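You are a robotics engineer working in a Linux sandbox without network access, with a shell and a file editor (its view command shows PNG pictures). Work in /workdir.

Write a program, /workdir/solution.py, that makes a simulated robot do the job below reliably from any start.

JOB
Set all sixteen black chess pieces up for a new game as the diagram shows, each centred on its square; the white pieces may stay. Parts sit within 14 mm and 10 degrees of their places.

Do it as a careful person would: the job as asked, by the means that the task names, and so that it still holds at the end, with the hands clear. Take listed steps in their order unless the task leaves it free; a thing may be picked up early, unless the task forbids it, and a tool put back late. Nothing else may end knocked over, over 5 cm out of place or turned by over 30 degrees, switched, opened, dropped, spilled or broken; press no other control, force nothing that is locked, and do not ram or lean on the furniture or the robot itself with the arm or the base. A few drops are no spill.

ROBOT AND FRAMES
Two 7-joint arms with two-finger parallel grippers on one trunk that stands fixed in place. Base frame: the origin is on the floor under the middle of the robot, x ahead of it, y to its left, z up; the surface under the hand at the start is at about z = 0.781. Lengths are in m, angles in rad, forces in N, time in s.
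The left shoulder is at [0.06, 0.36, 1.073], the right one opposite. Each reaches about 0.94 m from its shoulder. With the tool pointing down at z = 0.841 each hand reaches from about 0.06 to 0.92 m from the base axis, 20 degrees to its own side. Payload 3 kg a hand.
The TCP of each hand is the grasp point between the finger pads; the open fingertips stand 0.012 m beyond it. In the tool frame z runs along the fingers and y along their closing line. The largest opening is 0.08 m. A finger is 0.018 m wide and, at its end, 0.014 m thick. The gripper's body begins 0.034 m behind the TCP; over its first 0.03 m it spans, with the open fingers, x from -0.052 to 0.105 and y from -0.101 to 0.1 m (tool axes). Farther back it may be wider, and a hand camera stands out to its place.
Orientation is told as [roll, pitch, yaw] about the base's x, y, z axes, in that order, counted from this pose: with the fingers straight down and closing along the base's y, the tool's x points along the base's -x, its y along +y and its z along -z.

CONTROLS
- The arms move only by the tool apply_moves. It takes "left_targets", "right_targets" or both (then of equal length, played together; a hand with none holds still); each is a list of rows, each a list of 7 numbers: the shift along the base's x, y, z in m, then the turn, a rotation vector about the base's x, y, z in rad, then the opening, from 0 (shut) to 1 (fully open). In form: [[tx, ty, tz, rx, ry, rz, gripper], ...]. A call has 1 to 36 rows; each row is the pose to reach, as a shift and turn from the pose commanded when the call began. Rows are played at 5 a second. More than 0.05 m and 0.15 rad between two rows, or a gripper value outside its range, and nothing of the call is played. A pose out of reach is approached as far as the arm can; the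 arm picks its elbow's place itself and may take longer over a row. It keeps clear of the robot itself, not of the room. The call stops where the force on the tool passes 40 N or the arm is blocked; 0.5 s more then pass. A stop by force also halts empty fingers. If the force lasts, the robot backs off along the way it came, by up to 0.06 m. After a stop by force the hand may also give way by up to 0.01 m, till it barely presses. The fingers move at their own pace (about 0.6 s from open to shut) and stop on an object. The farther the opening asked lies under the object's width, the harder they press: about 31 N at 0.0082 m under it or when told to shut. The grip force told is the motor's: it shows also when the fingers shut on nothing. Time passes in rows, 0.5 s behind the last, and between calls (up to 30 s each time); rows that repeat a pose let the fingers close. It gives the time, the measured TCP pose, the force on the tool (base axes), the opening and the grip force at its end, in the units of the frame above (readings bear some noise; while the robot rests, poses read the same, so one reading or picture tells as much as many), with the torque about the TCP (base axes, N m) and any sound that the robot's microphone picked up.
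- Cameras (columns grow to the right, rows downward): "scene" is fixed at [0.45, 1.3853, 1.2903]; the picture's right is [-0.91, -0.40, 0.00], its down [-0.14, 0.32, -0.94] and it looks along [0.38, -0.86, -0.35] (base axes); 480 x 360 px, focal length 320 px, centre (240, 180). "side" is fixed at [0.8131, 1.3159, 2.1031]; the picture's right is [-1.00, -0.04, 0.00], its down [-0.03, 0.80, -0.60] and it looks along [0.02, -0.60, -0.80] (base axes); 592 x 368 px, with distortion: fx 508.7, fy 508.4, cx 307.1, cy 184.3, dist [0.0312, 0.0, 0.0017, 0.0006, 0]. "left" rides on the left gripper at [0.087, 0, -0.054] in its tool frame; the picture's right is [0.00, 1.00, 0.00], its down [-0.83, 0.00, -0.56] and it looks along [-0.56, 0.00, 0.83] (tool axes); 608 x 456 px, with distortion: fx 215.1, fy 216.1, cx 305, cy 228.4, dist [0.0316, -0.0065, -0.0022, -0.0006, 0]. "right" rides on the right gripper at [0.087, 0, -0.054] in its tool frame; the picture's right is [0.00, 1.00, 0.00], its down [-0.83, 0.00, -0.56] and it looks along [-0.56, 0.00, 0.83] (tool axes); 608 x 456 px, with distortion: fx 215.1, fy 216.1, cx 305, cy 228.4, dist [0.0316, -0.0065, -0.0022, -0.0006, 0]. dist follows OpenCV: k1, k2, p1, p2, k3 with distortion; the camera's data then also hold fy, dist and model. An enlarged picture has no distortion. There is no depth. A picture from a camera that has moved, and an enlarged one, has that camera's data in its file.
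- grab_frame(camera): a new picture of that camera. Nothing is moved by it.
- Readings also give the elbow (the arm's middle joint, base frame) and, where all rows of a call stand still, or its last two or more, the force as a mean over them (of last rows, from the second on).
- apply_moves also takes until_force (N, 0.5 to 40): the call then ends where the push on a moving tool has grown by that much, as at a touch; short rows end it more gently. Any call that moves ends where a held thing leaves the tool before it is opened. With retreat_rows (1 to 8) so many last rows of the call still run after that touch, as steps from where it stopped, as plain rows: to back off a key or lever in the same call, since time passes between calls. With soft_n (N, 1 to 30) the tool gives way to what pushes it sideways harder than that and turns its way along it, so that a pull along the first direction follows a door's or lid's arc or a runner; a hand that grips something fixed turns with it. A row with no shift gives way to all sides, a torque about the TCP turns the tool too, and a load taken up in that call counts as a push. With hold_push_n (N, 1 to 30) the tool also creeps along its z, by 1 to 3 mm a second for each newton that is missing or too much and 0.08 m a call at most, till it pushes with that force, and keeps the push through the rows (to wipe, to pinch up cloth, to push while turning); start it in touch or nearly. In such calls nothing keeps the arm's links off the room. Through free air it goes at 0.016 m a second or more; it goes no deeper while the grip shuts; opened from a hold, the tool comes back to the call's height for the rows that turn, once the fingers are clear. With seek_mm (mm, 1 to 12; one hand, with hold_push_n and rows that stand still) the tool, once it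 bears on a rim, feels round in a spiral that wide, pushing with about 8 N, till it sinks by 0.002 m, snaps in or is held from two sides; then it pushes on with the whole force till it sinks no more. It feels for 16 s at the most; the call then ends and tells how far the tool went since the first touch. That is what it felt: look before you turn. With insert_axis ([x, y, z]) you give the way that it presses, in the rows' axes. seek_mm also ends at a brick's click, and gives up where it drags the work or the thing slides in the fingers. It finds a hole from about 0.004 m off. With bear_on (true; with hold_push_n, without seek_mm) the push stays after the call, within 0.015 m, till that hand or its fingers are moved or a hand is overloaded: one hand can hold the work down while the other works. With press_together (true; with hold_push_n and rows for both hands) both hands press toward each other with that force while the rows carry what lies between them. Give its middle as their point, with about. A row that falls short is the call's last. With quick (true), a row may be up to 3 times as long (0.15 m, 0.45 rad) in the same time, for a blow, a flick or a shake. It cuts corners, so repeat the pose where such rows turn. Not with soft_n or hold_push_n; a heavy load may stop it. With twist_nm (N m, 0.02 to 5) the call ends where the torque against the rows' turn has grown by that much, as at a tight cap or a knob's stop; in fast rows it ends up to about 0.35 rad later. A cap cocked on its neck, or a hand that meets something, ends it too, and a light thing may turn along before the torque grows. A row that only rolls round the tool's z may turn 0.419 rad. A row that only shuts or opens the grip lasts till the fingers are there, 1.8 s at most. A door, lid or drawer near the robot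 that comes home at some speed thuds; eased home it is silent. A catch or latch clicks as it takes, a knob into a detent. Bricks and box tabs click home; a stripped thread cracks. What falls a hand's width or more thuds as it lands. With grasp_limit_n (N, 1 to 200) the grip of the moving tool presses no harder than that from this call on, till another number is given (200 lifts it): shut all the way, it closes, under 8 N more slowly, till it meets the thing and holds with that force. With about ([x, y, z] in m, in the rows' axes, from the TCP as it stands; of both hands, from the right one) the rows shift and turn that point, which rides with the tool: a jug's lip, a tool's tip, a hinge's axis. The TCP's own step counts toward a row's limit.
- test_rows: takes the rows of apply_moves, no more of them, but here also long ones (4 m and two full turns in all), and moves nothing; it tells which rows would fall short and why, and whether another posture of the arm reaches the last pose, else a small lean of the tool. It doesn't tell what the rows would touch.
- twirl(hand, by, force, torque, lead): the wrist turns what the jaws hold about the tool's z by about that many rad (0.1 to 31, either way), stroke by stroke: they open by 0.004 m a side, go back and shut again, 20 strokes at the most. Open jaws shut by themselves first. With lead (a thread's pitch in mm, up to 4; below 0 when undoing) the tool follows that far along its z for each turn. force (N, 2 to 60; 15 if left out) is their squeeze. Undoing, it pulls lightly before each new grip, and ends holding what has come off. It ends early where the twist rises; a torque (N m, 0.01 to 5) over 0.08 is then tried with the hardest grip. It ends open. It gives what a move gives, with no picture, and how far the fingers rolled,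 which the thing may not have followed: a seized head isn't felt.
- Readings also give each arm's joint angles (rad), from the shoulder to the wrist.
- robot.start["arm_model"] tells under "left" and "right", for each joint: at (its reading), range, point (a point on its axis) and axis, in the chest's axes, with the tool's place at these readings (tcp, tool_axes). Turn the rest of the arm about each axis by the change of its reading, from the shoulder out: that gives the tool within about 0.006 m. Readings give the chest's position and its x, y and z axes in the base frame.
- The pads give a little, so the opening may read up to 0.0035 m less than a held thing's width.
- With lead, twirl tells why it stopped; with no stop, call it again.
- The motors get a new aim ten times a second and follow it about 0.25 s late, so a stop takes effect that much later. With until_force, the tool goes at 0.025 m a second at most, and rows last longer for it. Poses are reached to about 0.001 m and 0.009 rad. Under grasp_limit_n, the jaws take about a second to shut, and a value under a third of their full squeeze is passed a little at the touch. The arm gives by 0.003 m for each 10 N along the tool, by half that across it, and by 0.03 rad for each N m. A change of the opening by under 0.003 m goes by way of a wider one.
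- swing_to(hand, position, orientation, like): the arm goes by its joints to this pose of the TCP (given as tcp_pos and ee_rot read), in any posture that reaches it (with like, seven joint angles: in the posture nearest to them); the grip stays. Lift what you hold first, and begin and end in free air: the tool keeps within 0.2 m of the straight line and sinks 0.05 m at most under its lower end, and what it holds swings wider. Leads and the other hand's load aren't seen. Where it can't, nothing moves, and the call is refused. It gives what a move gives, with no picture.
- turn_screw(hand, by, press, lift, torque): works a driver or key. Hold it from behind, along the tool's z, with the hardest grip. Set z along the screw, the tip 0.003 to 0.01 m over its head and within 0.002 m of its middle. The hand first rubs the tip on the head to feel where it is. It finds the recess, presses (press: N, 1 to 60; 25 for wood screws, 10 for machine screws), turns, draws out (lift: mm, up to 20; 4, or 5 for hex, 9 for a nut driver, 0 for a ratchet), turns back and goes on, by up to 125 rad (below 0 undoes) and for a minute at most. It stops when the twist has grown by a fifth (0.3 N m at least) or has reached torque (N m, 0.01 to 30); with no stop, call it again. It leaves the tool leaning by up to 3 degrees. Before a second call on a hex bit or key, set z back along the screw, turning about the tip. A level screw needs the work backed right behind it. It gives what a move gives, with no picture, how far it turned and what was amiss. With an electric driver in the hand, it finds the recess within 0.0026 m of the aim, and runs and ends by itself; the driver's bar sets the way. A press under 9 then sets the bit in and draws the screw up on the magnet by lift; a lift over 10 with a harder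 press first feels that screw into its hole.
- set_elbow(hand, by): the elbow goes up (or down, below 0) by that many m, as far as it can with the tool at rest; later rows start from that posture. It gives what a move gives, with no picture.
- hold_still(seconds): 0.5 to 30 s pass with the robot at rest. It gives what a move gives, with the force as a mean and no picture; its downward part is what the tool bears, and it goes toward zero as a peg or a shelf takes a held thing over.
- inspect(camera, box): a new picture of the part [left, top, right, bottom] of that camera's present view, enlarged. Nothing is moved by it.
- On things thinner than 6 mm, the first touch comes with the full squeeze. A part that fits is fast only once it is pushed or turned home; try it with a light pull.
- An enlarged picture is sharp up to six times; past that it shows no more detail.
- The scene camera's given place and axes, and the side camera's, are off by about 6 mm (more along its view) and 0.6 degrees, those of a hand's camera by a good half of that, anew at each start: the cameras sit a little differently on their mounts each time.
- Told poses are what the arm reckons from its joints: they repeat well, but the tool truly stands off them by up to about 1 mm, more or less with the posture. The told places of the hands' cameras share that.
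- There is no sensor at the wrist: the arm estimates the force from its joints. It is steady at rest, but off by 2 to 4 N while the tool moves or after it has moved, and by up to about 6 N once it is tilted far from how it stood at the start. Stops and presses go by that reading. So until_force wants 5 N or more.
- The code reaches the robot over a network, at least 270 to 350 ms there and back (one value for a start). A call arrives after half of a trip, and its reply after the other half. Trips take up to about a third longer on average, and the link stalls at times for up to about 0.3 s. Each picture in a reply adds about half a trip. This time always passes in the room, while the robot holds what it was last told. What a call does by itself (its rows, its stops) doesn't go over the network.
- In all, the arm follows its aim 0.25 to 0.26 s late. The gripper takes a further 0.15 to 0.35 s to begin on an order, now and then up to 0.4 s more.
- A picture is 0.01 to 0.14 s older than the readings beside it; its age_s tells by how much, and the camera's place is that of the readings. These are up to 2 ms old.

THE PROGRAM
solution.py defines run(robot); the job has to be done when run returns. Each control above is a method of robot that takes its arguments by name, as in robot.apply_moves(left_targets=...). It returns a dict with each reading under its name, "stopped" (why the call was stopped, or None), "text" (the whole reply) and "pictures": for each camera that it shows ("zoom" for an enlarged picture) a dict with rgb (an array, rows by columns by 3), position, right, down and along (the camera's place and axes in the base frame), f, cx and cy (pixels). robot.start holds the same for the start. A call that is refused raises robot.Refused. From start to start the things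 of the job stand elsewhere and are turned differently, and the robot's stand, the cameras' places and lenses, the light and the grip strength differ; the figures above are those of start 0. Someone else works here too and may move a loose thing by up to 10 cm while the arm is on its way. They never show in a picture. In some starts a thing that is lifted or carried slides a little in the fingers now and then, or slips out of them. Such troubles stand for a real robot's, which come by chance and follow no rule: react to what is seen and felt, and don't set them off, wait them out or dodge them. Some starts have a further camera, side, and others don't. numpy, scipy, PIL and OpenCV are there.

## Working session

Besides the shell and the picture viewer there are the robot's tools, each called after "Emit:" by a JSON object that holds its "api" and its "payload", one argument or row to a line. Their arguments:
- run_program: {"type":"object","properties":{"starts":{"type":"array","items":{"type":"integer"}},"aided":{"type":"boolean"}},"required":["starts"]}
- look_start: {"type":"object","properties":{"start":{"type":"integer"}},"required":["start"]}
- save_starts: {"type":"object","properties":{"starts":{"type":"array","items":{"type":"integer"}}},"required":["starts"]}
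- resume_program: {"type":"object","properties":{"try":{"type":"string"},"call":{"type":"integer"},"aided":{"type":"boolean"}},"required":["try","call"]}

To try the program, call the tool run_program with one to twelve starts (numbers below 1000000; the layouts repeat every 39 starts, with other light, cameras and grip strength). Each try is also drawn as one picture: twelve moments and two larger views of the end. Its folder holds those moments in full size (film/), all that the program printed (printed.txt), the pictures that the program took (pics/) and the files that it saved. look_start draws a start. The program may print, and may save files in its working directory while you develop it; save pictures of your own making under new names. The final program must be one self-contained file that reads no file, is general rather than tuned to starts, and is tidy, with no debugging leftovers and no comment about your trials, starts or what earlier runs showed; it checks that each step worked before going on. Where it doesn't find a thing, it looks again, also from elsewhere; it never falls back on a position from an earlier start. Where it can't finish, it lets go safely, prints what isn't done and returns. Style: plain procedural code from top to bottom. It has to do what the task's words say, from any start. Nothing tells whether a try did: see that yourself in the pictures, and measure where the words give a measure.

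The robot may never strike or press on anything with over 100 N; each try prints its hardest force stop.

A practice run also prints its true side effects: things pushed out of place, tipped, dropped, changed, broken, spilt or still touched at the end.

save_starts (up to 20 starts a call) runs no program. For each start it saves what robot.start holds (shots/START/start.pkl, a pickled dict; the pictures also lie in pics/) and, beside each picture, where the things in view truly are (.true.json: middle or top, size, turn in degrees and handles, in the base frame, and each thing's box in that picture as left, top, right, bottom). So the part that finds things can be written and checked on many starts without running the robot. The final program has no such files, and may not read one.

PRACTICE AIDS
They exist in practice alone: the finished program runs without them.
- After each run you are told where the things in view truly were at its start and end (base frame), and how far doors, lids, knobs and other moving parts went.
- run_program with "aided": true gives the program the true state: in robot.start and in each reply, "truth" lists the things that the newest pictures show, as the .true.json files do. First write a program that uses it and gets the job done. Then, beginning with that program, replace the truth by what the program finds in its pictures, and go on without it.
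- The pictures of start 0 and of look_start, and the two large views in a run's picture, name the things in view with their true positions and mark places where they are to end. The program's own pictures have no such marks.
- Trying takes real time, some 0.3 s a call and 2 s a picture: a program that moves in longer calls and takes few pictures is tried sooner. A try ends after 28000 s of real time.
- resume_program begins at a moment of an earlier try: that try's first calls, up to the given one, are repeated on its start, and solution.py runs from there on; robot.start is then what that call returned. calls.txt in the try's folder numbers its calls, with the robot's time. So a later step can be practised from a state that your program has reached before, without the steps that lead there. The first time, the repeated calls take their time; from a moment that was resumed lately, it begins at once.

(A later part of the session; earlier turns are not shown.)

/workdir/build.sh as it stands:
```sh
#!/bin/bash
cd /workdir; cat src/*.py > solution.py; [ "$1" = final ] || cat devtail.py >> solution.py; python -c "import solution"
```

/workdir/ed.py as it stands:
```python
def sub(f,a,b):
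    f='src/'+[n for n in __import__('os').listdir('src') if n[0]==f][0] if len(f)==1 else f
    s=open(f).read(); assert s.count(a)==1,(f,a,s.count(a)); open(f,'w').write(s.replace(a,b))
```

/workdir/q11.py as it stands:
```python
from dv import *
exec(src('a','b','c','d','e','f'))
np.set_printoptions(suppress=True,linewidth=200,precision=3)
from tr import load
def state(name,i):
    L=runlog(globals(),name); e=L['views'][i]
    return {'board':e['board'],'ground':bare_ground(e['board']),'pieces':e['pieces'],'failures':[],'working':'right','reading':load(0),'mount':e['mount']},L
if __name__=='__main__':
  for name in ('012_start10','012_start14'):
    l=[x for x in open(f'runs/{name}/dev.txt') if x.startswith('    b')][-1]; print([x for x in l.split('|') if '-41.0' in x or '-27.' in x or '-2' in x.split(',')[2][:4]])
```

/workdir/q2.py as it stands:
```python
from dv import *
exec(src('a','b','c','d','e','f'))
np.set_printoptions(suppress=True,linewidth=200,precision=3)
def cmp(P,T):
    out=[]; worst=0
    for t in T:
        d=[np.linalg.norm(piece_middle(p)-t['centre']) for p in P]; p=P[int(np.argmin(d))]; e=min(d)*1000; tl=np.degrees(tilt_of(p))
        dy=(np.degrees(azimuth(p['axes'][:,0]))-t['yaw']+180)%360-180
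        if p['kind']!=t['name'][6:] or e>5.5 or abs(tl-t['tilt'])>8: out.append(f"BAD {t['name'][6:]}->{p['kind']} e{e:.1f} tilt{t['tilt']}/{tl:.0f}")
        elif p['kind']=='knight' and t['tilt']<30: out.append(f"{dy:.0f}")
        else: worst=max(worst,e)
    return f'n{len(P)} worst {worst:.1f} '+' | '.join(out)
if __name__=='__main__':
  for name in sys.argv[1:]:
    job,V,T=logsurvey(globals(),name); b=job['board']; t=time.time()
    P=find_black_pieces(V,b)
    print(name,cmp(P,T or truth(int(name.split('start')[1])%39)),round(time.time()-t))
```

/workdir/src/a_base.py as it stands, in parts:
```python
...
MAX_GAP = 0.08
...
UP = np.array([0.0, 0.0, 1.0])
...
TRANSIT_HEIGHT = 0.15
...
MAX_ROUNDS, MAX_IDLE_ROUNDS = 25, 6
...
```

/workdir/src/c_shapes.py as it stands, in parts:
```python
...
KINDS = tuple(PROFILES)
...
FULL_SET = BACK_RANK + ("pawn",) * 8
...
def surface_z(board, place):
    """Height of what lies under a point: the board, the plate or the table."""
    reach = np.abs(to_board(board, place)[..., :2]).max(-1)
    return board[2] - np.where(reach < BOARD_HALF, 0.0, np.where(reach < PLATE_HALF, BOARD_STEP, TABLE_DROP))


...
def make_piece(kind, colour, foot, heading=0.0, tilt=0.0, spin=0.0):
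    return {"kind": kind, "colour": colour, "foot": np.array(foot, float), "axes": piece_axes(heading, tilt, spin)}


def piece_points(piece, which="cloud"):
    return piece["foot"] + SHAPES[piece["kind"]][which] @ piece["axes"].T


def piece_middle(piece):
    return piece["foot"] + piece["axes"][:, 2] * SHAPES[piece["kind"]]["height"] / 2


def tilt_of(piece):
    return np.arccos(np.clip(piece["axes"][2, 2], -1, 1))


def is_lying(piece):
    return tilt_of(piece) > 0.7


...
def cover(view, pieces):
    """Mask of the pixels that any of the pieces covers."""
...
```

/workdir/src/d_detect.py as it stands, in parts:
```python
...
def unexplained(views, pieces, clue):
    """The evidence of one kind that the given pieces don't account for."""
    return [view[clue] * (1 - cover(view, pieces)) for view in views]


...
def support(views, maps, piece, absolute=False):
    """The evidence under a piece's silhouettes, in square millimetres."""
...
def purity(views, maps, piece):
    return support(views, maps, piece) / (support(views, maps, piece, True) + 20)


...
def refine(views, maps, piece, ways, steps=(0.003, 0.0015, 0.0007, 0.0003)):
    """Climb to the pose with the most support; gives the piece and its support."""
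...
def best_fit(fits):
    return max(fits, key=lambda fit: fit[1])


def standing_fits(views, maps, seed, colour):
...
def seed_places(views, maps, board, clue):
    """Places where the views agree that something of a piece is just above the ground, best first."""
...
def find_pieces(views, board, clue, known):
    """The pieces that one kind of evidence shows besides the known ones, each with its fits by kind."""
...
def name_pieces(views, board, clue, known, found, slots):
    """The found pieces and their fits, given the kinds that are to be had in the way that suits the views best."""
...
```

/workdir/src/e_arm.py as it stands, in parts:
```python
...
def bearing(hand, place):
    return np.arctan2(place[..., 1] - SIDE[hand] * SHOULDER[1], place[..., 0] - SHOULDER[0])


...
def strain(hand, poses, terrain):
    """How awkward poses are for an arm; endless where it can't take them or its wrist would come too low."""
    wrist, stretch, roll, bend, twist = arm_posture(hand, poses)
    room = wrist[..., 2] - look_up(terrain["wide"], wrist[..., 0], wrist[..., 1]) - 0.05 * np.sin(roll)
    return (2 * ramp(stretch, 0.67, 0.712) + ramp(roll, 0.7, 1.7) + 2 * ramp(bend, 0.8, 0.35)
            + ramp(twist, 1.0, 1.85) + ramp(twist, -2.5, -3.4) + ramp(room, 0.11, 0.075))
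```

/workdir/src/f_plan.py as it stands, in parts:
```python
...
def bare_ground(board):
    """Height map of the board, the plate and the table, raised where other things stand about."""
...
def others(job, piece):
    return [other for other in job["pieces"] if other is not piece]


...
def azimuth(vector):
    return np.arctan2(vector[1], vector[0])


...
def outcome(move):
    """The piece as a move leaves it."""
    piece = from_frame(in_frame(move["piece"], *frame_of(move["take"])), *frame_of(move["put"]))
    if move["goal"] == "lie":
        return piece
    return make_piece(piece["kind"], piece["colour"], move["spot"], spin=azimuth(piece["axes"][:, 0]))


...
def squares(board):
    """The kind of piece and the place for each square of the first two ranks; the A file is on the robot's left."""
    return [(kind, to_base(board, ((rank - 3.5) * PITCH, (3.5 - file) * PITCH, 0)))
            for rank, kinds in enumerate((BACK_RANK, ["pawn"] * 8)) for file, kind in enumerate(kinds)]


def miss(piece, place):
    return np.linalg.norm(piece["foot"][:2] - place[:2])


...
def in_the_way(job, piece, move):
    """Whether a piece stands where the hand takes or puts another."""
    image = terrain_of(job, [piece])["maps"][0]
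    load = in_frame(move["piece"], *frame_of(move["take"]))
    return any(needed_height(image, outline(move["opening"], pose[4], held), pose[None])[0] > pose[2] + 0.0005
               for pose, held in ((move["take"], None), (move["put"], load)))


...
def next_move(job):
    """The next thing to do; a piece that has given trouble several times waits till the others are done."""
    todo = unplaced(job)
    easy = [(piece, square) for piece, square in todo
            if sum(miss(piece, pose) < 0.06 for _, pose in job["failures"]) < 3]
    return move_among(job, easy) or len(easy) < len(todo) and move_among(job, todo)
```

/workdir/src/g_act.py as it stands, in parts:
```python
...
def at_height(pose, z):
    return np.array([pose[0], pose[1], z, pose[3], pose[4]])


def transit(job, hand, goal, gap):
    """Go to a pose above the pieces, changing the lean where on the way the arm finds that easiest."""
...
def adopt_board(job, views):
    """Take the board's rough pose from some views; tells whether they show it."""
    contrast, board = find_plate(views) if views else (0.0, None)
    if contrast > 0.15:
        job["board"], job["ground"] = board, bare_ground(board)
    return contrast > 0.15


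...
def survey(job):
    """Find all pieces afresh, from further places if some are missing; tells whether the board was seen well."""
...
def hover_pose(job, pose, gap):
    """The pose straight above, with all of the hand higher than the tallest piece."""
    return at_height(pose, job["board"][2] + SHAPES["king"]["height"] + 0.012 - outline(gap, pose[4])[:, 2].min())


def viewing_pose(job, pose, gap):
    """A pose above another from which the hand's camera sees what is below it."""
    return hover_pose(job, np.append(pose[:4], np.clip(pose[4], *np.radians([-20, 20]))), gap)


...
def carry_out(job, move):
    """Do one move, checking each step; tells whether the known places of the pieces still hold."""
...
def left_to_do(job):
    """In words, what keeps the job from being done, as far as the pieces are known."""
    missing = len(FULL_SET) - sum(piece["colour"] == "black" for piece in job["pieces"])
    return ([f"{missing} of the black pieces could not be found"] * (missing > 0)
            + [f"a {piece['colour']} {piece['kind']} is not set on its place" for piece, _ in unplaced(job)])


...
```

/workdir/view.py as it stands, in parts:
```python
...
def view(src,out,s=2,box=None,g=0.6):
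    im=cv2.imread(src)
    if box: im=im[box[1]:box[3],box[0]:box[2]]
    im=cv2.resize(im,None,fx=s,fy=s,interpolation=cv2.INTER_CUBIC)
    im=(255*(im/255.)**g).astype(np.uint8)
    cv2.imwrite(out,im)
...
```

```bash
cd /workdir; grep -E "MOVE|SURVEY|FAILED" runs/014_start27/dev.txt | cut -c1-170 | sed -n 22,60p; grep -A1 SURVEY runs/014_start27/dev.txt | sed -n 17,20p | cut -c1-1200; echo; grep -E "MOVE|SURVEY|FAILED|travel" runs/014_start8/dev.txt | cut -c1-250 | sed -n 1,70p
```

```text
[685s #271] MOVE bpawn [-53.4, 138.8, 0.0] tilt 0 square left -> [-135.0, 135.0] yaw -135>-135 lean 0>0 cost 2.7
[703s #280] MOVE bpawn [-107.0, -188.0, 0.0] tilt 0 square right -> [-135.0, -189.0] yaw 0>0 lean -10>-10 cost 2.8
[727s #291] MOVE bpawn [-24.0, -128.0, 0.0] tilt 0 square right -> [-135.0, -81.0] yaw 60>0 lean 0>0 cost 3.0
[747s #300] MOVE bpawn [-11.5, -174.2, 0.0] tilt 0 square right -> [-135.0, -135.0] yaw -30>-45 lean 0>0 cost 3.3
[765s #309] MOVE bqueen [27.0, -24.5, 0.0] tilt 0 square right -> [-189.0, 27.0] yaw 30>120 lean 20>20 cost 5.3
[787s #318] MOVE bbishop [24.3, 35.5, 0.0] tilt 0 square left -> [-189.0, 81.0] yaw -30>-120 lean 20>20 cost 5.4
[814s #329] MOVE bpawn [-26.8, -37.2, 0.0] tilt 0 square right -> [-135.0, -27.0] yaw 105>135 lean 10>10 cost 6.3
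[842s #341] MOVE bking [-188.2, -29.2, 0.0] tilt 0 stand right -> [-81.0, -81.0] yaw 135>135 lean 0>0 cost 0.0
[860s #350] MOVE bking [-79.2, -78.0, 0.0] tilt 0 square right -> [-189.0, -27.0] yaw 135>135 lean 0>0 cost 2.7
[878s #359] MOVE bking [-189.4, -28.8, 0.0] tilt 0 stand right -> [-81.0, -81.0] yaw 135>135 lean 0>0 cost 0.0
[896s #368] MOVE bking [-83.2, -78.0, 0.0] tilt 0 square right -> [-189.0, -27.0] yaw 135>135 lean 0>0 cost 2.7
[914s #377] MOVE bking [-188.2, -30.0, 0.0] tilt 0 stand right -> [-81.0, -81.0] yaw 135>135 lean 0>0 cost 0.0
[933s #386] MOVE bking [-78.4, -78.3, 0.0] tilt 0 square right -> [-189.0, -27.0] yaw 135>135 lean 0>0 cost 2.7
[950s #395] MOVE bking [-190.2, -30.0, 0.0] tilt 0 stand right -> [-81.0, -81.0] yaw 135>135 lean 0>0 cost 0.0
[968s #404] MOVE bking [-79.1, -76.9, 0.0] tilt 0 square right -> [-189.0, -27.0] yaw 135>135 lean 0>0 cost 2.7
[985s #413] MOVE bking [-190.2, -31.5, 0.0] tilt 0 stand right -> [-81.0, -81.0] yaw 135>135 lean 0>0 cost 0.0
[1003s #422] MOVE bking [-77.2, -80.3, 0.0] tilt 0 square right -> [-189.0, -27.0] yaw 135>135 lean 0>0 cost 2.7
[1022s #431] MOVE bking [-190.9, -29.0, 0.0] tilt 0 stand right -> [-81.0, -81.0] yaw 135>135 lean 0>0 cost 0.0
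[1040s #440] MOVE bking [-80.2, -77.3, 0.0] tilt 0 square right -> [-189.0, -27.0] yaw 135>135 lean 0>0 cost 2.7
[1057s #449] MOVE bking [-189.8, -33.0, 0.0] tilt 0 stand right -> [-81.0, -81.0] yaw 135>135 lean 0>0 cost 0.0
[1075s #458] MOVE bking [-78.8, -77.3, 0.0] tilt 0 square right -> [-189.0, -27.0] yaw 135>135 lean 0>0 cost 2.7
[1092s #467] MOVE bking [-190.9, -30.7, 0.0] tilt 0 stand right -> [-81.0, -81.0] yaw 135>135 lean 0>0 cost 0.0
[1110s #476] MOVE bking [-78.5, -78.6, 0.0] tilt 0 square right -> [-189.0, -27.0] yaw 135>135 lean 0>0 cost 2.7
[1127s #485] MOVE bking [-191.6, -30.0, 0.0] tilt 0 stand right -> [-81.0, -81.0] yaw 135>135 lean 0>0 cost 0.0
[1146s #494] MOVE bking [-78.1, -78.3, 0.0] tilt 0 square right -> [-189.0, -27.0] yaw 135>135 lean 0>0 cost 2.7
[1163s #503] MOVE bking [-191.0, -30.7, 0.0] tilt 0 stand right -> [-81.0, -81.0] yaw 135>135 lean 0>0 cost 0.0
[1275s #553] SURVEY True views 145.. board [0.801 0.    0.791 0.001] cpu 44 black 15 todo 2
[1275s #553] MOVE bking [-81.5, -75.0, 0.0] tilt 0 square right -> [-189.0, -27.0] yaw 0>0 lean 0>0 cost 2.7
[1305s #555]   FAILED
[1382s #593] SURVEY True views 162.. board [ 0.801 -0.     0.791  0.003] cpu 51 black 15 todo 2
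[1382s #593] MOVE bking [-81.5, -75.0, 0.0] tilt 0 square right -> [-189.0, -27.0] yaw 30>30 lean 0>0 cost 2.7
[1430s #602] MOVE bqueen [-189.0, 28.0, 0.0] tilt 0 stand right -> [-255.0, 81.0] yaw 30>30 lean 0>0 cost 0.0
[1446s #611] MOVE bqueen [-253.9, 81.0, -10.0] tilt 0 square right -> [-189.0, 27.0] yaw 30>30 lean 0>0 cost 0.4
[1461s #620] MOVE bqueen [-188.5, 26.3, 0.0] tilt 0 stand right -> [-255.0, 81.0] yaw 45>45 lean 0>0 cost 0.1
[1478s #629] MOVE bqueen [-255.0, 81.0, -10.0] tilt 0 square right -> [-189.0, 27.0] yaw 45>45 lean 0>0 cost 0.4
[1493s #638] MOVE bqueen [-186.0, 23.7, 0.0] tilt 0 stand right -> [-255.0, 81.0] yaw 45>45 lean 0>0 cost 0.0
[1509s #647] MOVE bqueen [-252.7, 80.3, -10.0] tilt 0 square right -> [-189.0, 27.0] yaw 45>45 lean 0>0 cost 0.4
[1524s #656] MOVE bqueen [-190.1, 27.4, 0.0] tilt 0 stand right -> [-255.0, 81.0] yaw 45>45 lean 0>0 cost 0.0
[1540s #665] MOVE bqueen [-254.3, 81.4, -10.0] tilt 0 square right -> [-189.0, 27.0] yaw 45>45 lean 0>0 cost 0.4
    bqueen [-188.8, 27.5, 0.0] tilt 0 | bknight [-176.2, -116.4, 15.3] tilt 99 az 113 | bking [-81.5, -75.0, 0.0] tilt 0 | bknight [-189.0, 134.7, 0.0] tilt 0 az 88 | bbishop [-187.3, 80.7, 0.0] tilt 0 | brook [-190.2, 186.2, 0.0] tilt 0 | bpawn [-135.0, -79.3, 0.0] tilt 0 | brook [-186.9, -190.5, 0.0] tilt 0 | bpawn [-135.0, 26.6, 0.0] tilt 0 | bpawn [-136.1, -25.8, 0.0] tilt 0 | bpawn [-133.9, -133.8, 0.1] tilt 7 az -18 | bpawn [-135.4, 80.3, 0.0] tilt 0 | bpawn [-134.2, 134.3, 0.0] tilt 0 | bpawn [-135.0, 189.0, 0.0] tilt 0 | bpawn [-135.0, -187.3, 0.0] tilt 0 | wknight [82.0, 82.5, 0.0] tilt 0 az -14 | wknight [65.5, -121.0, 0.0] tilt 0 az -61 | wpawn [137.5, -133.0, 0.0] tilt 0 | wpawn [133.5, 82.5, 0.0] tilt 0 | wpawn [-75.5, -22.5, 0.0] tilt 0 | wpawn [-27.0, -82.0, 0.0] tilt 0 |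 wpawn [133.0, -79.5, 0.0] tilt 0 | wpawn [136.5, 28.5, 0.0] tilt 0 | wpawn [134.0, 134.0, 0.0] tilt 0
--
[1382s #593] SURVEY True views 162.. board [ 0.801 -0.     0.791  0.003] cpu 51 black 15 todo 2
    bqueen [-189.0, 28.0, 0.0] tilt 0 | bking [-81.5, -75.0, 0.0] tilt 0 | bknight [-176.9, -116.3, 15.3] tilt 99 az 113 | bbishop [-187.0, 80.8, 0.0] tilt 0 | brook [-190.5, 186.8, 0.0] tilt 0 | bknight [-188.7, 135.3, 0.0] tilt 0 az 89 | bpawn [-132.6, -134.0, 0.0] tilt 0 | bpawn [-135.4, -79.0, 0.0] tilt 0 | bpawn [-136.1, -25.7, 0.0] tilt 0 | bpawn [-135.7, 80.3, 0.0] tilt 0 | bpawn [-135.0, 26.7, 0.0] tilt 0 | brook [-187.0, -190.0, 0.0] tilt 0 | bpawn [-134.5, 134.6, 0.0] tilt 0 | bpawn [-135.0, 189.5, 0.0] tilt 0 | bpawn [-135.0, -187.3, 0.0] tilt 0 | wknight [65.5, -119.5, 0.0] tilt 0 az -61 | wknight [81.5, 82.5, 0.0] tilt 0 az -16 | wpawn [137.5, -133.0, 0.0] tilt 0 | wpawn [135.0, 82.5, 0.0] tilt 0 | wpawn [-75.0, -23.5, 0.0] tilt 0 | wpawn [-27.0, -81.5, 0.0] tilt 0 | wpawn [136.5, 28.5, 0.0] tilt 0 | wpawn [133.0, -79.5, 0.0] tilt 0 | wpawn [134.5, 135.5, 0.0] tilt 0

[33s #20] SURVEY True views 0.. board [ 0.851  0.05   0.791 -0.001] cpu 16 black 16 todo 16
[33s #20] MOVE brook [-200.3, -50.7, 0.0] tilt 0 square left -> [-189.0, -189.0] yaw -105>-90 lean 10>10 cost 1.0
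[66s #29] MOVE bbishop [-131.4, -91.2, 0.0] tilt 0 square left -> [-189.0, -81.0] yaw -90>-90 lean 10>10 cost 0.5
[80s #35]     travel False left stopped stopped in row 1 (left hand): the held thing left the tool; the commanded pose is now the measured one at [ 0.662 -0.03   0.854 -1.574  0.172] goal [ 0.661 -0.03   0.844 -1.571  0.175] gap 0.0 F [0.3, 0.3, -0.1
[82s #37]   FAILED
[113s #56] SURVEY True views 11.. board [ 0.851  0.05   0.791 -0.001] cpu 17 black 16 todo 15
[113s #56] MOVE bbishop [-171.8, -82.8, 0.0] tilt 0 square right -> [-189.0, -81.0] yaw 60>60 lean 0>0 cost 0.1
[145s #65] MOVE bknight [-84.5, -149.2, 0.0] tilt 0 az 18 square right -> [-189.0, -135.0] yaw 18>90 lean 0>0 cost 1.0
[164s #74] MOVE bking [-168.5, 165.5, 0.0] tilt 0 square left -> [-189.0, -27.0] yaw 0>0 lean 0>0 cost 1.3
[187s #84] MOVE bpawn [-113.0, 62.0, 0.0] tilt 0 square left -> [-135.0, 81.0] yaw 0>0 lean 0>0 cost 2.1
[204s #93] MOVE bpawn [-93.0, 135.0, 0.0] tilt 0 square left -> [-135.0, 135.0] yaw 30>30 lean 0>0 cost 2.3
[221s #102] MOVE bpawn [-74.1, 198.2, 0.0] tilt 0 square left -> [-135.0, 189.0] yaw 30>30 lean 0>0 cost 2.3
[238s #111] MOVE bpawn [-112.1, -210.4, 0.0] tilt 0 square right -> [-135.0, -189.0] yaw 0>0 lean 0>0 cost 2.6
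[260s #121] MOVE bpawn [-59.7, 44.0, 0.0] tilt 0 square left -> [-135.0, 27.0] yaw -75>-90 lean 10>10 cost 3.3
[283s #131] MOVE brook [-17.4, 109.5, 0.0] tilt 0 square left -> [-189.0, 189.0] yaw -30>-120 lean 10>10 cost 3.0
[304s #140] MOVE bpawn [-13.4, -200.0, 0.0] tilt 0 square right -> [-135.0, -135.0] yaw 15>135 lean 10>10 cost 4.7
[331s #152] MOVE bpawn [-22.2, -21.4, 0.0] tilt 0 square left -> [-135.0, -27.0] yaw -45>-135 lean 20>20 cost 7.1
[360s #163] MOVE bknight [2.0, 193.4, 0.0] tilt 0 az -76 square left -> [-189.0, 135.0] yaw 104>-90 lean -28>-28 cost 8.5
[395s #177] MOVE bpawn [-31.4, -133.7, 0.0] tilt 0 square right -> [-135.0, -81.0] yaw 30>-15 lean 10>10 cost 8.6
[419s #188] MOVE bqueen [29.6, -49.2, 0.0] tilt 0 square left -> [-189.0, 27.0] yaw -30>-135 lean 35>35 cost 13.4
[430s #190]     travel False left stopped None at [ 0.865  0.033  0.943 -0.5    0.335] goal [ 0.88   0.001  0.903 -0.524  0.349] gap 0.0311 F [0.3, 0.4, -0.2] q [ 0.3   1.28  0.28  0.46 -0.24  1.09 -0.08] | ['left hand out of reach, approached as far
[430s #190]   FAILED
[465s #211] SURVEY True views 45.. board [ 0.85   0.05   0.791 -0.   ] cpu 16 black 16 todo 2
[465s #211] MOVE bbishop [43.0, 9.8, 0.0] tilt 0 square left -> [-189.0, 81.0] yaw -30>-135 lean 35>35 cost 12.7
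[490s #213]     travel False left stopped None at [ 0.883  0.077  0.943 -0.506  0.342] goal [ 0.893  0.06   0.903 -0.524  0.349] gap 0.028 F [-0.3, -0.6, 0.5] q [ 0.22  1.29  0.39  0.45 -0.33  1.09 -0.14] | ['left hand out of reach, approached as far
[490s #213]   FAILED
[527s #234] SURVEY True views 53.. board [ 0.85   0.05   0.791 -0.004] cpu 20 black 16 todo 2
[527s #234] MOVE bqueen [29.8, -49.2, 0.0] tilt 0 square right -> [-189.0, 27.0] yaw 30>-30 lean 35>35 cost 13.2
[560s #237]     travel False right stopped None at [ 0.864 -0.034  0.943  0.491  0.326] goal [0.88  0.001 0.903 0.524 0.349] gap 0.0314 F [-2.8, -2.8, -0.3] q [ 0.31  1.25  0.25  0.51 -0.22  1.07 -0.07] | ['right hand out of reach, approached as far 
[560s #237]   FAILED
[598s #258] SURVEY True views 61.. board [ 0.851  0.05   0.791 -0.002] cpu 16 black 16 todo 2
[598s #258] MOVE bbishop [42.6, 9.5, 0.0] tilt 0 square left -> [-189.0, 81.0] yaw -195>-120 lean -35>-35 cost 13.1
[620s #260]     travel False left stopped None at [ 0.86   0.113  0.96  -2.784 -0.225] goal [ 0.893  0.06   0.903 -3.403 -0.349] gap 0.0286 F [-1.6, 0.3, -1.0] q [ 0.18  1.23  0.54  0.49 -0.67  1.32 -2.33] | ['left hand out of reach, approached as fa
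[620s #260]   FAILED
[658s #282] SURVEY True views 69.. board [ 0.85   0.05   0.791 -0.002] cpu 17 black 16 todo 2
[658s #282] MOVE bbishop [42.7, 9.5, 0.0] tilt 0 square left -> [-189.0, 81.0] yaw -195>-120 lean -35>-35 cost 16.8
[688s #286]     travel False left stopped None at [ 0.881  0.08   0.943 -3.282 -0.335] goal [ 0.893  0.06   0.903 -3.403 -0.349] gap 0.0286 F [-1.2, -0.5, 0.5] q [ 0.17  1.34  0.72  0.44 -0.81  1.15 -2.8 ] | ['left hand out of reach, approached as fa
[688s #286]   FAILED
[730s #309] SURVEY True views 77.. board [ 0.851  0.05   0.791 -0.002] cpu 18 black 16 todo 2
[730s #309] MOVE bqueen [29.8, -49.2, 0.0] tilt 0 square left -> [-189.0, 27.0] yaw -210>30 lean -35>-35 cost 34.3
[759s #313]     travel False left stopped None at [ 0.864  0.033  0.943 -3.469 -0.331] goal [ 0.88   0.001  0.903 -3.665 -0.349] gap 0.0316 F [-1.2, -0.3, 0.6] q [ 0.18  1.33  0.8   0.49 -0.85  1.14 -2.92] | ['left hand out of reach, approached as fa
[759s #313]   FAILED
[802s #336] SURVEY True views 85.. board [ 0.851  0.05   0.791 -0.   ] cpu 16 black 16 todo 2
[802s #336] MOVE bqueen [29.8, -49.2, 0.0] tilt 0 square left -> [-189.0, 27.0] yaw -30>-135 lean 35>35 cost 16.5
[827s #338]     travel False left stopped None at [ 0.865  0.034  0.944 -0.489  0.332] goal [ 0.88   0.001  0.903 -0.524  0.349] gap 0.0316 F [0.3, -0.2, 0.2] q [ 0.27  1.28  0.39  0.47 -0.37  1.09 -0.05] | ['left hand out of reach, approached as far
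[827s #338]   FAILED
[865s #359] SURVEY True views 93.. board [ 0.851  0.05   0.791 -0.001] cpu 12 black 16 todo 2
```

```bash
cd /workdir; cp -r src src_v3; cat > e1.py <<'E'
from ed import sub
sub('a','CARRY_LIFT = 0.010','CARRY_LIFT = 0.018')
sub('a','LEANS = (0, 10, -10, 20, -20, 28, -28, 35, -35)','LEANS = (0, 10, -10, 20, -20, 28, -28, 35, -35, 42, -42, -50)')
sub('a','MAX_ROUNDS, MAX_IDLE_ROUNDS = 25, 6','MAX_IDLE_ROUNDS = 8')
sub('c','''def is_lying(piece):
    return tilt_of(piece) > 0.7
''','''def is_lying(piece):
    return tilt_of(piece) > 0.7


def is_upright(piece):
    return tilt_of(piece) < 0.25
''')
sub('d','''def standing_fits(views, maps, seed, colour):
    fits = {}
    for kind in KINDS:
        spins = np.arange(8) * np.pi / 4 if kind == "knight" else [0.0]
        trials = [make_piece(kind, colour, seed, spin=spin) for spin in spins]
        trials.sort(key=lambda trial: -support(views, maps, trial))
        fits[kind] = best_fit(refine(views, maps, trial, (0, 1, 6), (0.003, 0.0015)) for trial in trials[:3])
        if kind == "pawn":
            seed = fits[kind][0]["foot"]
    return fits
''','''def standing_fits(views, maps, board, seed, colour):
    """For each kind, the upright pose near a place that best explains the evidence, with its support."""
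    fits = {kind: [] for kind in KINDS}
    for level in np.unique(surface_z(board, seed + 0.01 * np.array([[1, 1, 0], [1, -1, 0], [-1, 1, 0], [-1, -1, 0]]))):
        foot = (*seed[:2], level)
        for kind in KINDS:
            spins = np.arange(8) * np.pi / 4 if kind == "knight" else [0.0]
            trials = [make_piece(kind, colour, foot, spin=spin) for spin in spins]
            trials.sort(key=lambda trial: -support(views, maps, trial))
            fits[kind] += [refine(views, maps, trial, (0, 1, 6), (0.003, 0.0015)) for trial in trials[:3]]
            foot = fits["pawn"][-1][0]["foot"]
    return {kind: best_fit(fits[kind]) for kind in KINDS}


def refine_leaning(views, maps, board, piece, steps):
    """The best pose for a piece that is free to lean, with the rim of its base kept on the ground."""
    for step in steps:
        piece = refine(views, maps, piece, (0, 1, 3, 4, 6), (step,))[0]
        points = piece_points(piece, "points")
        piece = dict(piece, foot=piece["foot"] + (surface_z(board, points) - points[:, 2]).max() * UP)
    return piece, support(views, maps, piece)
''')
sub('d','''def fits_at(views, maps, board, seed, colour):
    """For each kind, the pose near a place, standing or lying, that best explains the evidence, with its support."""
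    levels = np.unique(surface_z(board, seed + 0.01 * np.array([[1, 1, 0], [1, -1, 0], [-1, 1, 0], [-1, -1, 0]])))
    upright = [standing_fits(views, maps, (*seed[:2], level), colour) for level in levels]
    fits = {kind: best_fit(fit[kind] for fit in upright) for kind in KINDS}
    standing = max(gain for _, gain in fits.values())
    for kind in KINDS if colour == "black" else ():
        spins''','''def free_fits(views, maps, board, seed, colour):
    """For each kind, the best pose near a place, be it upright, leaning or lying, with its support."""
    fits = standing_fits(views, maps, board, seed, colour)
    standing = max(gain for _, gain in fits.values())
    for kind in KINDS:
        leaning = refine_leaning(views, maps, board, fits[kind][0], (0.005, 0.0025, 0.0012))
        if not is_upright(leaning[0]) and not is_lying(leaning[0]):
            fits[kind] = best_fit([fits[kind], leaning])
        spins''')
sub('d','''    colour = "white" if clue == "white" else "black"
    found, tried = [], []
    for _ in range(2):
        maps = unexplained(views, known + [piece for piece, _ in found], clue)
        for seed in seed_places(views, maps, board, clue):
            if any(np.linalg.norm(seed - other) < 0.005 for other in tried):
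                continue
            tried.append(seed)
''','''    colour = "white" if clue == "white" else "black"
    passes = [(standing_fits, 0.35)] * 2 if colour == "white" else [(standing_fits, 0.7)] + [(free_fits, 0.35)] * 2
    found, tried = [], []
    for fits_at, least_purity in passes:
        maps = unexplained(views, known + [piece for piece, _ in found], clue)
        for seed in seed_places(views, maps, board, clue):
            if any(way is fits_at and np.linalg.norm(seed - other) < 0.005 for way, other in tried):
                continue
            tried.append((fits_at, seed))
''')
sub('d','purity(views, maps, piece) > 0.35 and','purity(views, maps, piece) > least_purity and')
sub('d','''    straight = best_fit(''','''    if not is_upright(piece):
        return best_fit(refine_leaning(views, maps, board, facing, (0.0025, 0.0015, 0.0007)) for facing in facings)
    straight = best_fit(''')
sub('f','''    if piece["kind"] == "knight":
        groups = azimuth(piece["axes"][:, 0]) + np.pi * np.array([[-2, 0, 2], [-1, 1, 3]])
''','''    if piece["kind"] == "knight" or not is_upright(piece):
        heading = azimuth(piece["axes"][:, 0 if piece["kind"] == "knight" else 2])
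        groups = heading + np.pi * np.array([[-2, 0, 2], [-1, 1, 3]])
''')
sub('f','if goal != "lie" and is_lying(piece):','if goal != "lie" and not is_upright(piece):')
sub('f','other["colour"] == "black" and not is_lying(other)]','other["colour"] == "black" and is_upright(other)]')
sub('f','''            if move and not in_the_way(job, outcome(move), plan):
                return move
''','''            if move and not in_the_way(job, outcome(move), plan):
                job["set aside"].append(spot)
                return move
''')
sub('f','''        move = is_lying(piece) and plan(job, piece, square)''','''        move = not is_upright(piece) and plan(job, piece, square)''')
sub('f','''in todo if not is_lying(piece)]''','''in todo if is_upright(piece)]''')
sub('f','''    """The next thing to do; a piece that has given trouble several times waits till the others are done."""
    todo = unplaced(job)
    easy = [(piece, square) for piece, square in todo
            if sum(miss(piece, pose) < 0.06 for _, pose in job["failures"]) < 3]
''','''    """The next thing to do; pieces that keep giving trouble, and those set aside for them, wait for the others."""
    todo = unplaced(job)
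    easy = [(piece, square) for piece, square in todo
            if sum(miss(piece, pose) < 0.06 for _, pose in job["failures"]) < 3
            and all(miss(piece, spot) > 0.015 for spot in job["set aside"])]
''')
sub('g','''def mirrored(pose, hand):''','''def within_reach(job, hand, poses):
    """The first of some poses that the arm takes with ease, drawn back toward its shoulder if need be."""
    heading = bearing(hand, poses[0])
    options = np.array([pose - back * np.array([np.cos(heading), np.sin(heading), 0, 0, 0])
                        for pose in poses for back in (0.0, 0.02, 0.04, 0.06)])
    raised = np.array([at_height(pose, max(pose[2], job["board"][2] + TRANSIT_HEIGHT)) for pose in options])
    strains = np.maximum(*(strain(hand, these, {"wide": job["ground"]}) for these in (options, raised)))
    return options[np.argmin(np.minimum(strains, 40) + 0.7 * np.arange(len(options)))]


def mirrored(pose, hand):''')
sub('g','transit(job, hand, pose, MAX_GAP)\n            views','transit(job, hand, within_reach(job, hand, [pose]), MAX_GAP)\n            views')
sub('g','''def viewing_pose(job, pose, gap):
    """A pose above another from which the hand's camera sees what is below it."""
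    return hover_pose(job, np.append(pose[:4], np.clip(pose[4], *np.radians([-20, 20]))), gap)
''','''def viewing_pose(job, hand, pose, gap):
    """A pose above another from which the hand's camera sees what is below it."""
    leans = (np.clip(pose[4], *np.radians([-20, 20])), pose[4])
    return within_reach(job, hand, [hover_pose(job, np.append(pose[:4], lean), gap) for lean in leans])
''')
sub('g','viewing_pose(job, move["take"], opening)','viewing_pose(job, hand, move["take"], opening)')
sub('g','viewing_pose(job, put, opening)','viewing_pose(job, hand, put, opening)')
sub('g','    job["moves"] += 1\n','')
sub('g','''    for _ in range(MAX_ROUNDS):
        moves_before = job["moves"]
        if survey(job) and not left_to_do(job):
            return
        for _ in range(30):
            move = next_move(job)
            if not move or not carry_out(job, move):
                break
        job["idle"] = job["idle"] + 1 if job["moves"] == moves_before else 0
        if job["idle"] >= MAX_IDLE_ROUNDS:
            break
    survey(job)
''','''    most_placed = 0
    while not (survey(job) and not left_to_do(job)) and job["idle"] < MAX_IDLE_ROUNDS:
        for _ in range(len(unplaced(job)) + 6):
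            move = next_move(job)
            if not move or not carry_out(job, move):
                break
        placed = len(black_pieces(job)) - len(unplaced(job))
        job["idle"] = 0 if placed > most_placed else job["idle"] + 1
        most_placed = max(most_placed, placed)
''')
sub('g','"working": "right", "moves": 0, "idle": 0}','"set aside": [], "working": "right", "idle": 0}')
sub('g','len(FULL_SET) - sum(piece["colour"] == "black" for piece in job["pieces"])','len(FULL_SET) - len(black_pieces(job))')
sub('f','''def unplaced(job):''','''def black_pieces(job):
    return [piece for piece in job["pieces"] if piece["colour"] == "black"]


def unplaced(job):''')
sub('f','''    pieces = [piece for piece in job["pieces"] if piece["colour"] == "black"]
    targets = squares(job["board"])
''','''    pieces, targets = black_pieces(job), squares(job["board"])
''')
sub('f','''[other for other in job["pieces"] if other["colour"] == "black" and is_upright(other)]''','''[other for other in black_pieces(job) if is_upright(other)]''')
E
python e1.py; sed -i "s/'failures':\[\],/'failures':[],'set aside':[],/" p1.py q11.py; ./build.sh; cat q12.py; ls runs | tr '\n' ' '
```

```text
from q2 import *
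for a in sys.argv[1:]:
    name,k=a.split(':'); job,V,T=logsurvey(globals(),name,int(k)); b=job['board']; L=runlog(globals(),name); a,z=L['surveys'][int(k)]
    T={}
    for e in L['views'][a:z]:
        for x in e['truth']['things'] if isinstance(e['truth'],dict) else e['truth']: T[x['name'],tuple(x['centre'])]=x
    T=list(T.values()); t=time.time(); P=find_black_pieces(V,b); P+=find_fallen_pieces(V,b,P)
    print(name,len(V),cmp(P,T),round(time.time()-t),[(p['kind'],round(np.degrees(tilt_of(p))),round(1000*min(np.linalg.norm(piece_middle(p)-x['centre']) for x in T),1)) for p in P if clue_for(p)=='fallen'])
002_start1 004_start3 005_start9 006_start13 006_start22 006_start23 006_start25 006_start28 006_start35 006_start4 006_start8 007_start0 008_start22 008_start23 008_start25 008_start7 009_start1 009_start13 009_start2 009_start20 009_start24 009_start26 009_start30 009_start37 009_start5 009_start6 011_start0 011_start11 011_start6 012_start10 012_start12 012_start14 012_start15 012_start16 012_start17 013_start16 014_start11 014_start18 014_start19 014_start20 014_start21 014_start27 014_start28 014_start29 014_start3 014_start4 014_start8 014_start9 
```

```bash
cd /workdir; cat > e2.py <<'E'
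from ed import sub
sub('g','''    most_placed = 0
    while not (survey(job) and not left_to_do(job)) and job["idle"] < MAX_IDLE_ROUNDS:
        for _ in range(len(unplaced(job)) + 6):
            move = next_move(job)
            if not move or not carry_out(job, move):
                break
        placed = len(black_pieces(job)) - len(unplaced(job))
        job["idle"] = 0 if placed > most_placed else job["idle"] + 1
        most_placed = max(most_placed, placed)
''','''    most_placed = -1
    while True:
        survey(job)
        placed = len(black_pieces(job)) - len(unplaced(job))
        job["idle"] = 0 if placed > most_placed else job["idle"] + 1
        most_placed = max(most_placed, placed)
        if placed == len(FULL_SET) or job["idle"] > MAX_IDLE_ROUNDS:
            return
        for _ in range(len(unplaced(job)) + 6):
            move = next_move(job)
            if not move or not carry_out(job, move):
                break
''')
sub('g','''some are missing; tells whether the board was seen well."""''','''some are missing; none if the board isn't seen well."""''')
sub('g','''            adopt_board(job, views)
            return False
''','''            adopt_board(job, views)
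            return
''')
sub('g','''    job["ground"] = bare_ground(job["board"])
    return True
''','''    job["ground"] = bare_ground(job["board"])
''')
E
python e2.py; ./build.sh; (python q12.py 014_start27:1 014_start27:2 014_start27:3 014_start27:6 014_start8:0 014_start8:1 014_start3:0 014_start3:1 014_start3:2 014_start20:0 014_start21:0 014_start29:0 > o1.txt 2>&1 &) ; python q12.py 014_start11:0 014_start18:0 014_start19:0 014_start28:0 014_start4:0 014_start9:0 012_start12:0 012_start12:1 012_start12:2 012_start12:3 012_start14:1 012_start15:1 012_start17:1; sleep 20; cat o1.txt
```

```text
014_start11 8 n16 worst 2.0 3 | -3 10 []
014_start18 8 n16 worst 2.2 4 | -5 | BAD rook->pawn e16.9 tilt94/11 | BAD pawn->pawn e68.9 tilt0/0 30 []
014_start19 8 n16 worst 1.2 2 | 6 9 []
014_start28 8 n16 worst 2.6 -3 | -4 9 []
014_start4 8 n16 worst 1.7 1 | BAD king->pawn e34.9 tilt97/0 | -6 | BAD pawn->king e11.1 tilt99/90 16 []
014_start9 8 n16 worst 1.6 -1 | -4 9 []
012_start12 8 n16 worst 1.6 2 | -5 7 []
012_start12 16 n16 worst 1.7 -1 | -2 | BAD pawn->pawn e16.6 tilt99/22 12 [('pawn', 22, np.float64(16.6))]
012_start12 8 n16 worst 1.9 -3 | BAD knight->knight e21.9 tilt84/0 7 []
012_start12 8 n16 worst 1.8 -4 | BAD knight->knight e22.1 tilt84/0 11 []
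012_start14 16 n16 worst 3.8 5 | -1 | BAD rook->pawn e18.1 tilt94/0 | BAD pawn->rook e5.2 tilt0/0 | BAD pawn->pawn e134.1 tilt99/0 34 [('rook', 0, np.float64(5.2))]
012_start15 16 n16 worst 1.7 9 | -3 | BAD rook->rook e10.5 tilt95/95 17 [('rook', 95, np.float64(10.5))]
012_start17 16 n16 worst 2.8 -0 | BAD king->pawn e33.1 tilt97/17 | -4 | BAD pawn->king e21.8 tilt0/0 32 [('king', 0, np.float64(21.8))]
014_start27 16 n16 worst 1.7 9 | BAD knight->knight e6.4 tilt24/0 14 []
014_start27 16 n16 worst 1.8 2 | 4 15 []
014_start27 16 n16 worst 1.6 1 | 1 15 []
014_start27 16 n16 worst 1.9 0 | -2 14 []
014_start8 8 n16 worst 1.8 3 | -0 5 []
014_start8 8 n16 worst 2.0 5 | -2 4 []
014_start3 8 n16 worst 2.4 4 | -0 11 []
014_start3 8 n16 worst 1.9 5 | -2 8 []
014_start3 8 n16 worst 1.6 6 | -1 8 []
014_start20 8 n16 worst 4.8 2 | BAD knight->knight e5.6 tilt0/0 11 []
014_start21 8 n16 worst 1.8 5 | -3 | BAD rook->rook e18.8 tilt95/0 11 []
014_start29 8 n16 worst 1.6 5 | -1 7 []
```

```bash
cd /workdir; cat > e3.py <<'E'
from ed import sub
sub('d','''def find_pieces(views, board, clue, known):
    """The pieces that one kind of evidence shows besides the known ones, each with its fits by kind."""
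    colour = "white" if clue == "white" else "black"
    passes = [(standing_fits, 0.35)] * 2 if colour == "white" else [(standing_fits, 0.7)] + [(free_fits, 0.35)] * 2
    found, tried = [], []
    for fits_at, least_purity in passes:
''','''def find_pieces(views, board, clue, known, fits_at=free_fits):
    """The pieces that one kind of evidence shows besides the known ones, each with its fits by kind."""
    colour = "white" if clue == "white" else "black"
    found, tried = [], []
    for _ in range(2):
''')
sub('d','''            if any(way is fits_at and np.linalg.norm(seed - other) < 0.005 for way, other in tried):
                continue
            tried.append((fits_at, seed))
''','''            if any(np.linalg.norm(seed - other) < 0.005 for other in tried):
                continue
            tried.append(seed)
''')
sub('d','> least_purity and','> 0.35 and')
sub('g','find_pieces(views, job["board"], "white", black)]','find_pieces(views, job["board"], "white", black, standing_fits)]')
sub('d','''    leaning = refine(views, maps, straight[0], (0, 1, 3, 4, 6), (0.0015, 0.0007))
    return leaning if leaning[1] > 1.04 * straight[1] and 0.1 < tilt_of(leaning[0]) < 0.35 else straight
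''','''    leaning = refine_leaning(views, maps, board, straight[0], (0.002, 0.0012, 0.0007))
    return leaning if leaning[1] > 1.04 * straight[1] and 0.1 < tilt_of(leaning[0]) < 0.6 else straight
''')
sub('d','''def find_black_pieces(views, board):
    """The black pieces on the plate; naming them can uncover one that a wrong shape had hidden."""
    found = []
    for _ in range(3):
        more = find_pieces(views, board, "black", [piece for piece, _ in found])
        if not more:
            break
        found = name_pieces(views, board, "black", [], found + more, FULL_SET)
    pieces = [piece for piece, _ in found]
''','''def completed(views, board, found, fits_at):
    """The found black pieces and those that they leave unexplained; naming them can uncover a hidden one."""
    for _ in range(3):
        more = find_pieces(views, board, "black", [piece for piece, _ in found], fits_at)
        if not more:
            break
        found = name_pieces(views, board, "black", [], found + more, FULL_SET)
    return found


def explained(views, found):
    return sum(np.vdot(view["black"] * view["pixel areas"], cover(view, [piece for piece, _ in found])) for view in views)


def find_black_pieces(views, board):
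    """The black pieces on the plate; where one seems to lie, upright ones close together are tried in its place."""
    found = completed(views, board, [], free_fits)
    for middle in [piece_middle(piece) for piece, _ in found if not is_upright(piece)]:
        rest = [(piece, fits) for piece, fits in found if np.linalg.norm(piece_middle(piece) - middle) > 0.04]
        found = max(found, completed(views, board, rest, standing_fits), key=lambda option: explained(views, option))
    pieces = [piece for piece, _ in found]
''')
E
python e3.py; ./build.sh; (python q12.py 014_start27:1 014_start27:2 014_start27:3 014_start27:6 014_start8:0 014_start8:1 014_start3:0 014_start3:1 014_start3:2 014_start20:0 014_start21:0 014_start29:0 > o1.txt 2>&1 &) ; python q12.py 014_start11:0 014_start18:0 014_start19:0 014_start28:0 014_start4:0 014_start9:0 012_start12:0 012_start12:1 012_start12:2 012_start12:3 012_start14:1 012_start15:1 012_start17:1; sleep 5; cat o1.txt
```

```text
014_start11 8 n16 worst 2.0 3 | -3 17 []
014_start18 8 n16 worst 2.5 4 | -2 36 []
014_start19 8 n16 worst 1.2 2 | 6 14 []
014_start28 8 n16 worst 2.6 -3 | -4 16 []
014_start4 8 n16 worst 1.7 1 | -6 27 []
014_start9 8 n16 worst 1.6 -1 | -4 12 []
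012_start12 8 n16 worst 1.6 2 | -5 12 []
012_start12 16 n16 worst 1.7 -1 | -2 | BAD pawn->pawn e16.6 tilt99/22 31 [('pawn', 22, np.float64(16.6))]
012_start12 8 n16 worst 1.9 -3 | BAD knight->knight e10.8 tilt84/99 31 []
012_start12 8 n16 worst 1.8 -4 | BAD knight->knight e9.0 tilt84/99 28 []
012_start14 16 n16 worst 4.4 5 | -1 39 [('pawn', 0, np.float64(1.7)), ('pawn', 100, np.float64(1.9))]
012_start15 16 n16 worst 1.7 9 | -3 | BAD rook->rook e10.5 tilt95/95 27 [('rook', 95, np.float64(10.5))]
012_start17 16 n16 worst 2.0 -0 | -4 | BAD pawn->pawn e5.9 tilt0/0 50 [('pawn', 0, np.float64(5.9))]
```

```bash
cd /workdir; sleep 60; cat o1.txt; grep -A1 SURVEY runs/012_start12/dev.txt | tr '|' '\n' | grep -E "SURVEY|tilt [1-9]" | cut -c1-140; grep -A1 SURVEY runs/012_start15/dev.txt | tr '|' '\n' | grep -E "SURVEY|tilt [1-9]" | cut -c1-140; cat q13.py
```

```text
014_start27 16 n16 worst 1.7 9 | -178 37 []
014_start27 16 n16 worst 1.8 2 | -172 31 []
014_start27 16 n16 worst 1.6 4 | -177 27 []
014_start27 16 n16 worst 1.9 0 | -178 49 []
014_start8 8 n16 worst 1.8 3 | -0 17 []
014_start8 8 n16 worst 2.0 5 | -2 16 []
014_start3 8 n16 worst 2.4 4 | -0 38 []
014_start3 8 n16 worst 1.9 5 | -2 13 []
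014_start3 8 n16 worst 1.9 6 | -1 16 []
014_start20 8 n16 worst 4.2 2 | BAD knight->knight e5.6 tilt0/0 40 []
014_start21 8 n16 worst 1.8 5 | -3 28 []
014_start29 8 n16 worst 1.6 5 | -1 15 []
[34s #20] SURVEY True views 0.. board [ 0.8   -0.001  0.791  0.001] cpu 11 black 16 todo 16
[158s #73] SURVEY True views 8.. board [ 0.8   -0.     0.791  0.001] cpu 40 black 16 todo 16
 bpawn [-370.3, 49.5, -27.5] tilt 100 az 78 
[442s #195] SURVEY True views 48.. board [ 0.799 -0.001  0.791 -0.   ] cpu 10 black 16 todo 7
    bknight [-74.3, 5.8, 15.4] tilt 99 az -175 
[519s #229] SURVEY True views 59.. board [ 0.8   -0.     0.791  0.001] cpu 10 black 16 todo 8
    bknight [-72.3, 3.4, 15.4] tilt 99 az -177 
[609s #268] SURVEY True views 72.. board [ 0.8   -0.001  0.791 -0.   ] cpu 12 black 16 todo 9
 bknight [-266.3, -12.5, 4.4] tilt 85 az -56 
[902s #395] SURVEY True views 104.. board [ 0.8   -0.     0.791  0.001] cpu 11 black 16 todo 0
[35s #20] SURVEY True views 0.. board [0.8   0.05  0.791 0.   ] cpu 11 black 16 todo 16
[151s #73] SURVEY True views 8.. board [ 0.8    0.05   0.791 -0.001] cpu 42 black 16 todo 16
 brook [-315.9, 80.5, -26.4] tilt 95 az 174 
[541s #238] SURVEY True views 57.. board [0.8   0.05  0.791 0.002] cpu 11 black 16 todo 0
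 bpawn [-134.3, -134.9, 0.1] tilt 7 az -71 
from q2 import *
ims=[]
for a in sys.argv[1:]:
    name,k=a.split(':'); job,V,T=logsurvey(globals(),name,int(k)); b=job['board']; L=runlog(globals(),name); a,z=L['surveys'][int(k)]
    T={}
    for e in L['views'][a:z]:
        for x in e['truth']['things'] if isinstance(e['truth'],dict) else e['truth']: T[x['name'],tuple(x['centre'])]=x
    T=list(T.values()); P=find_black_pieces(V,b); F=find_fallen_pieces(V,b,P); p=F[0]
    x=min(T,key=lambda x:np.linalg.norm(piece_middle(p)-x['centre'])); print(x,to_board(b,x['centre']),to_board(b,piece_middle(p)))
    M=unexplained(V,P,'fallen'); order=np.argsort([-support([v],[abs(m)],p) for v,m in zip(V,M)])[:8]
    for i in order: ims.append(crop(globals(),dict(V[i],rgb=overlay(globals(),V[i],[p],1)),x['centre'],0.13))
    for i in order: ims.append(crop(globals(),dict(V[i],rgb=np.dstack([((1-M[i])*127).astype(np.uint8)]*3)),x['centre'],0.13))
montage(ims,'v/a.png',cols=8,w=220,g=1)
```

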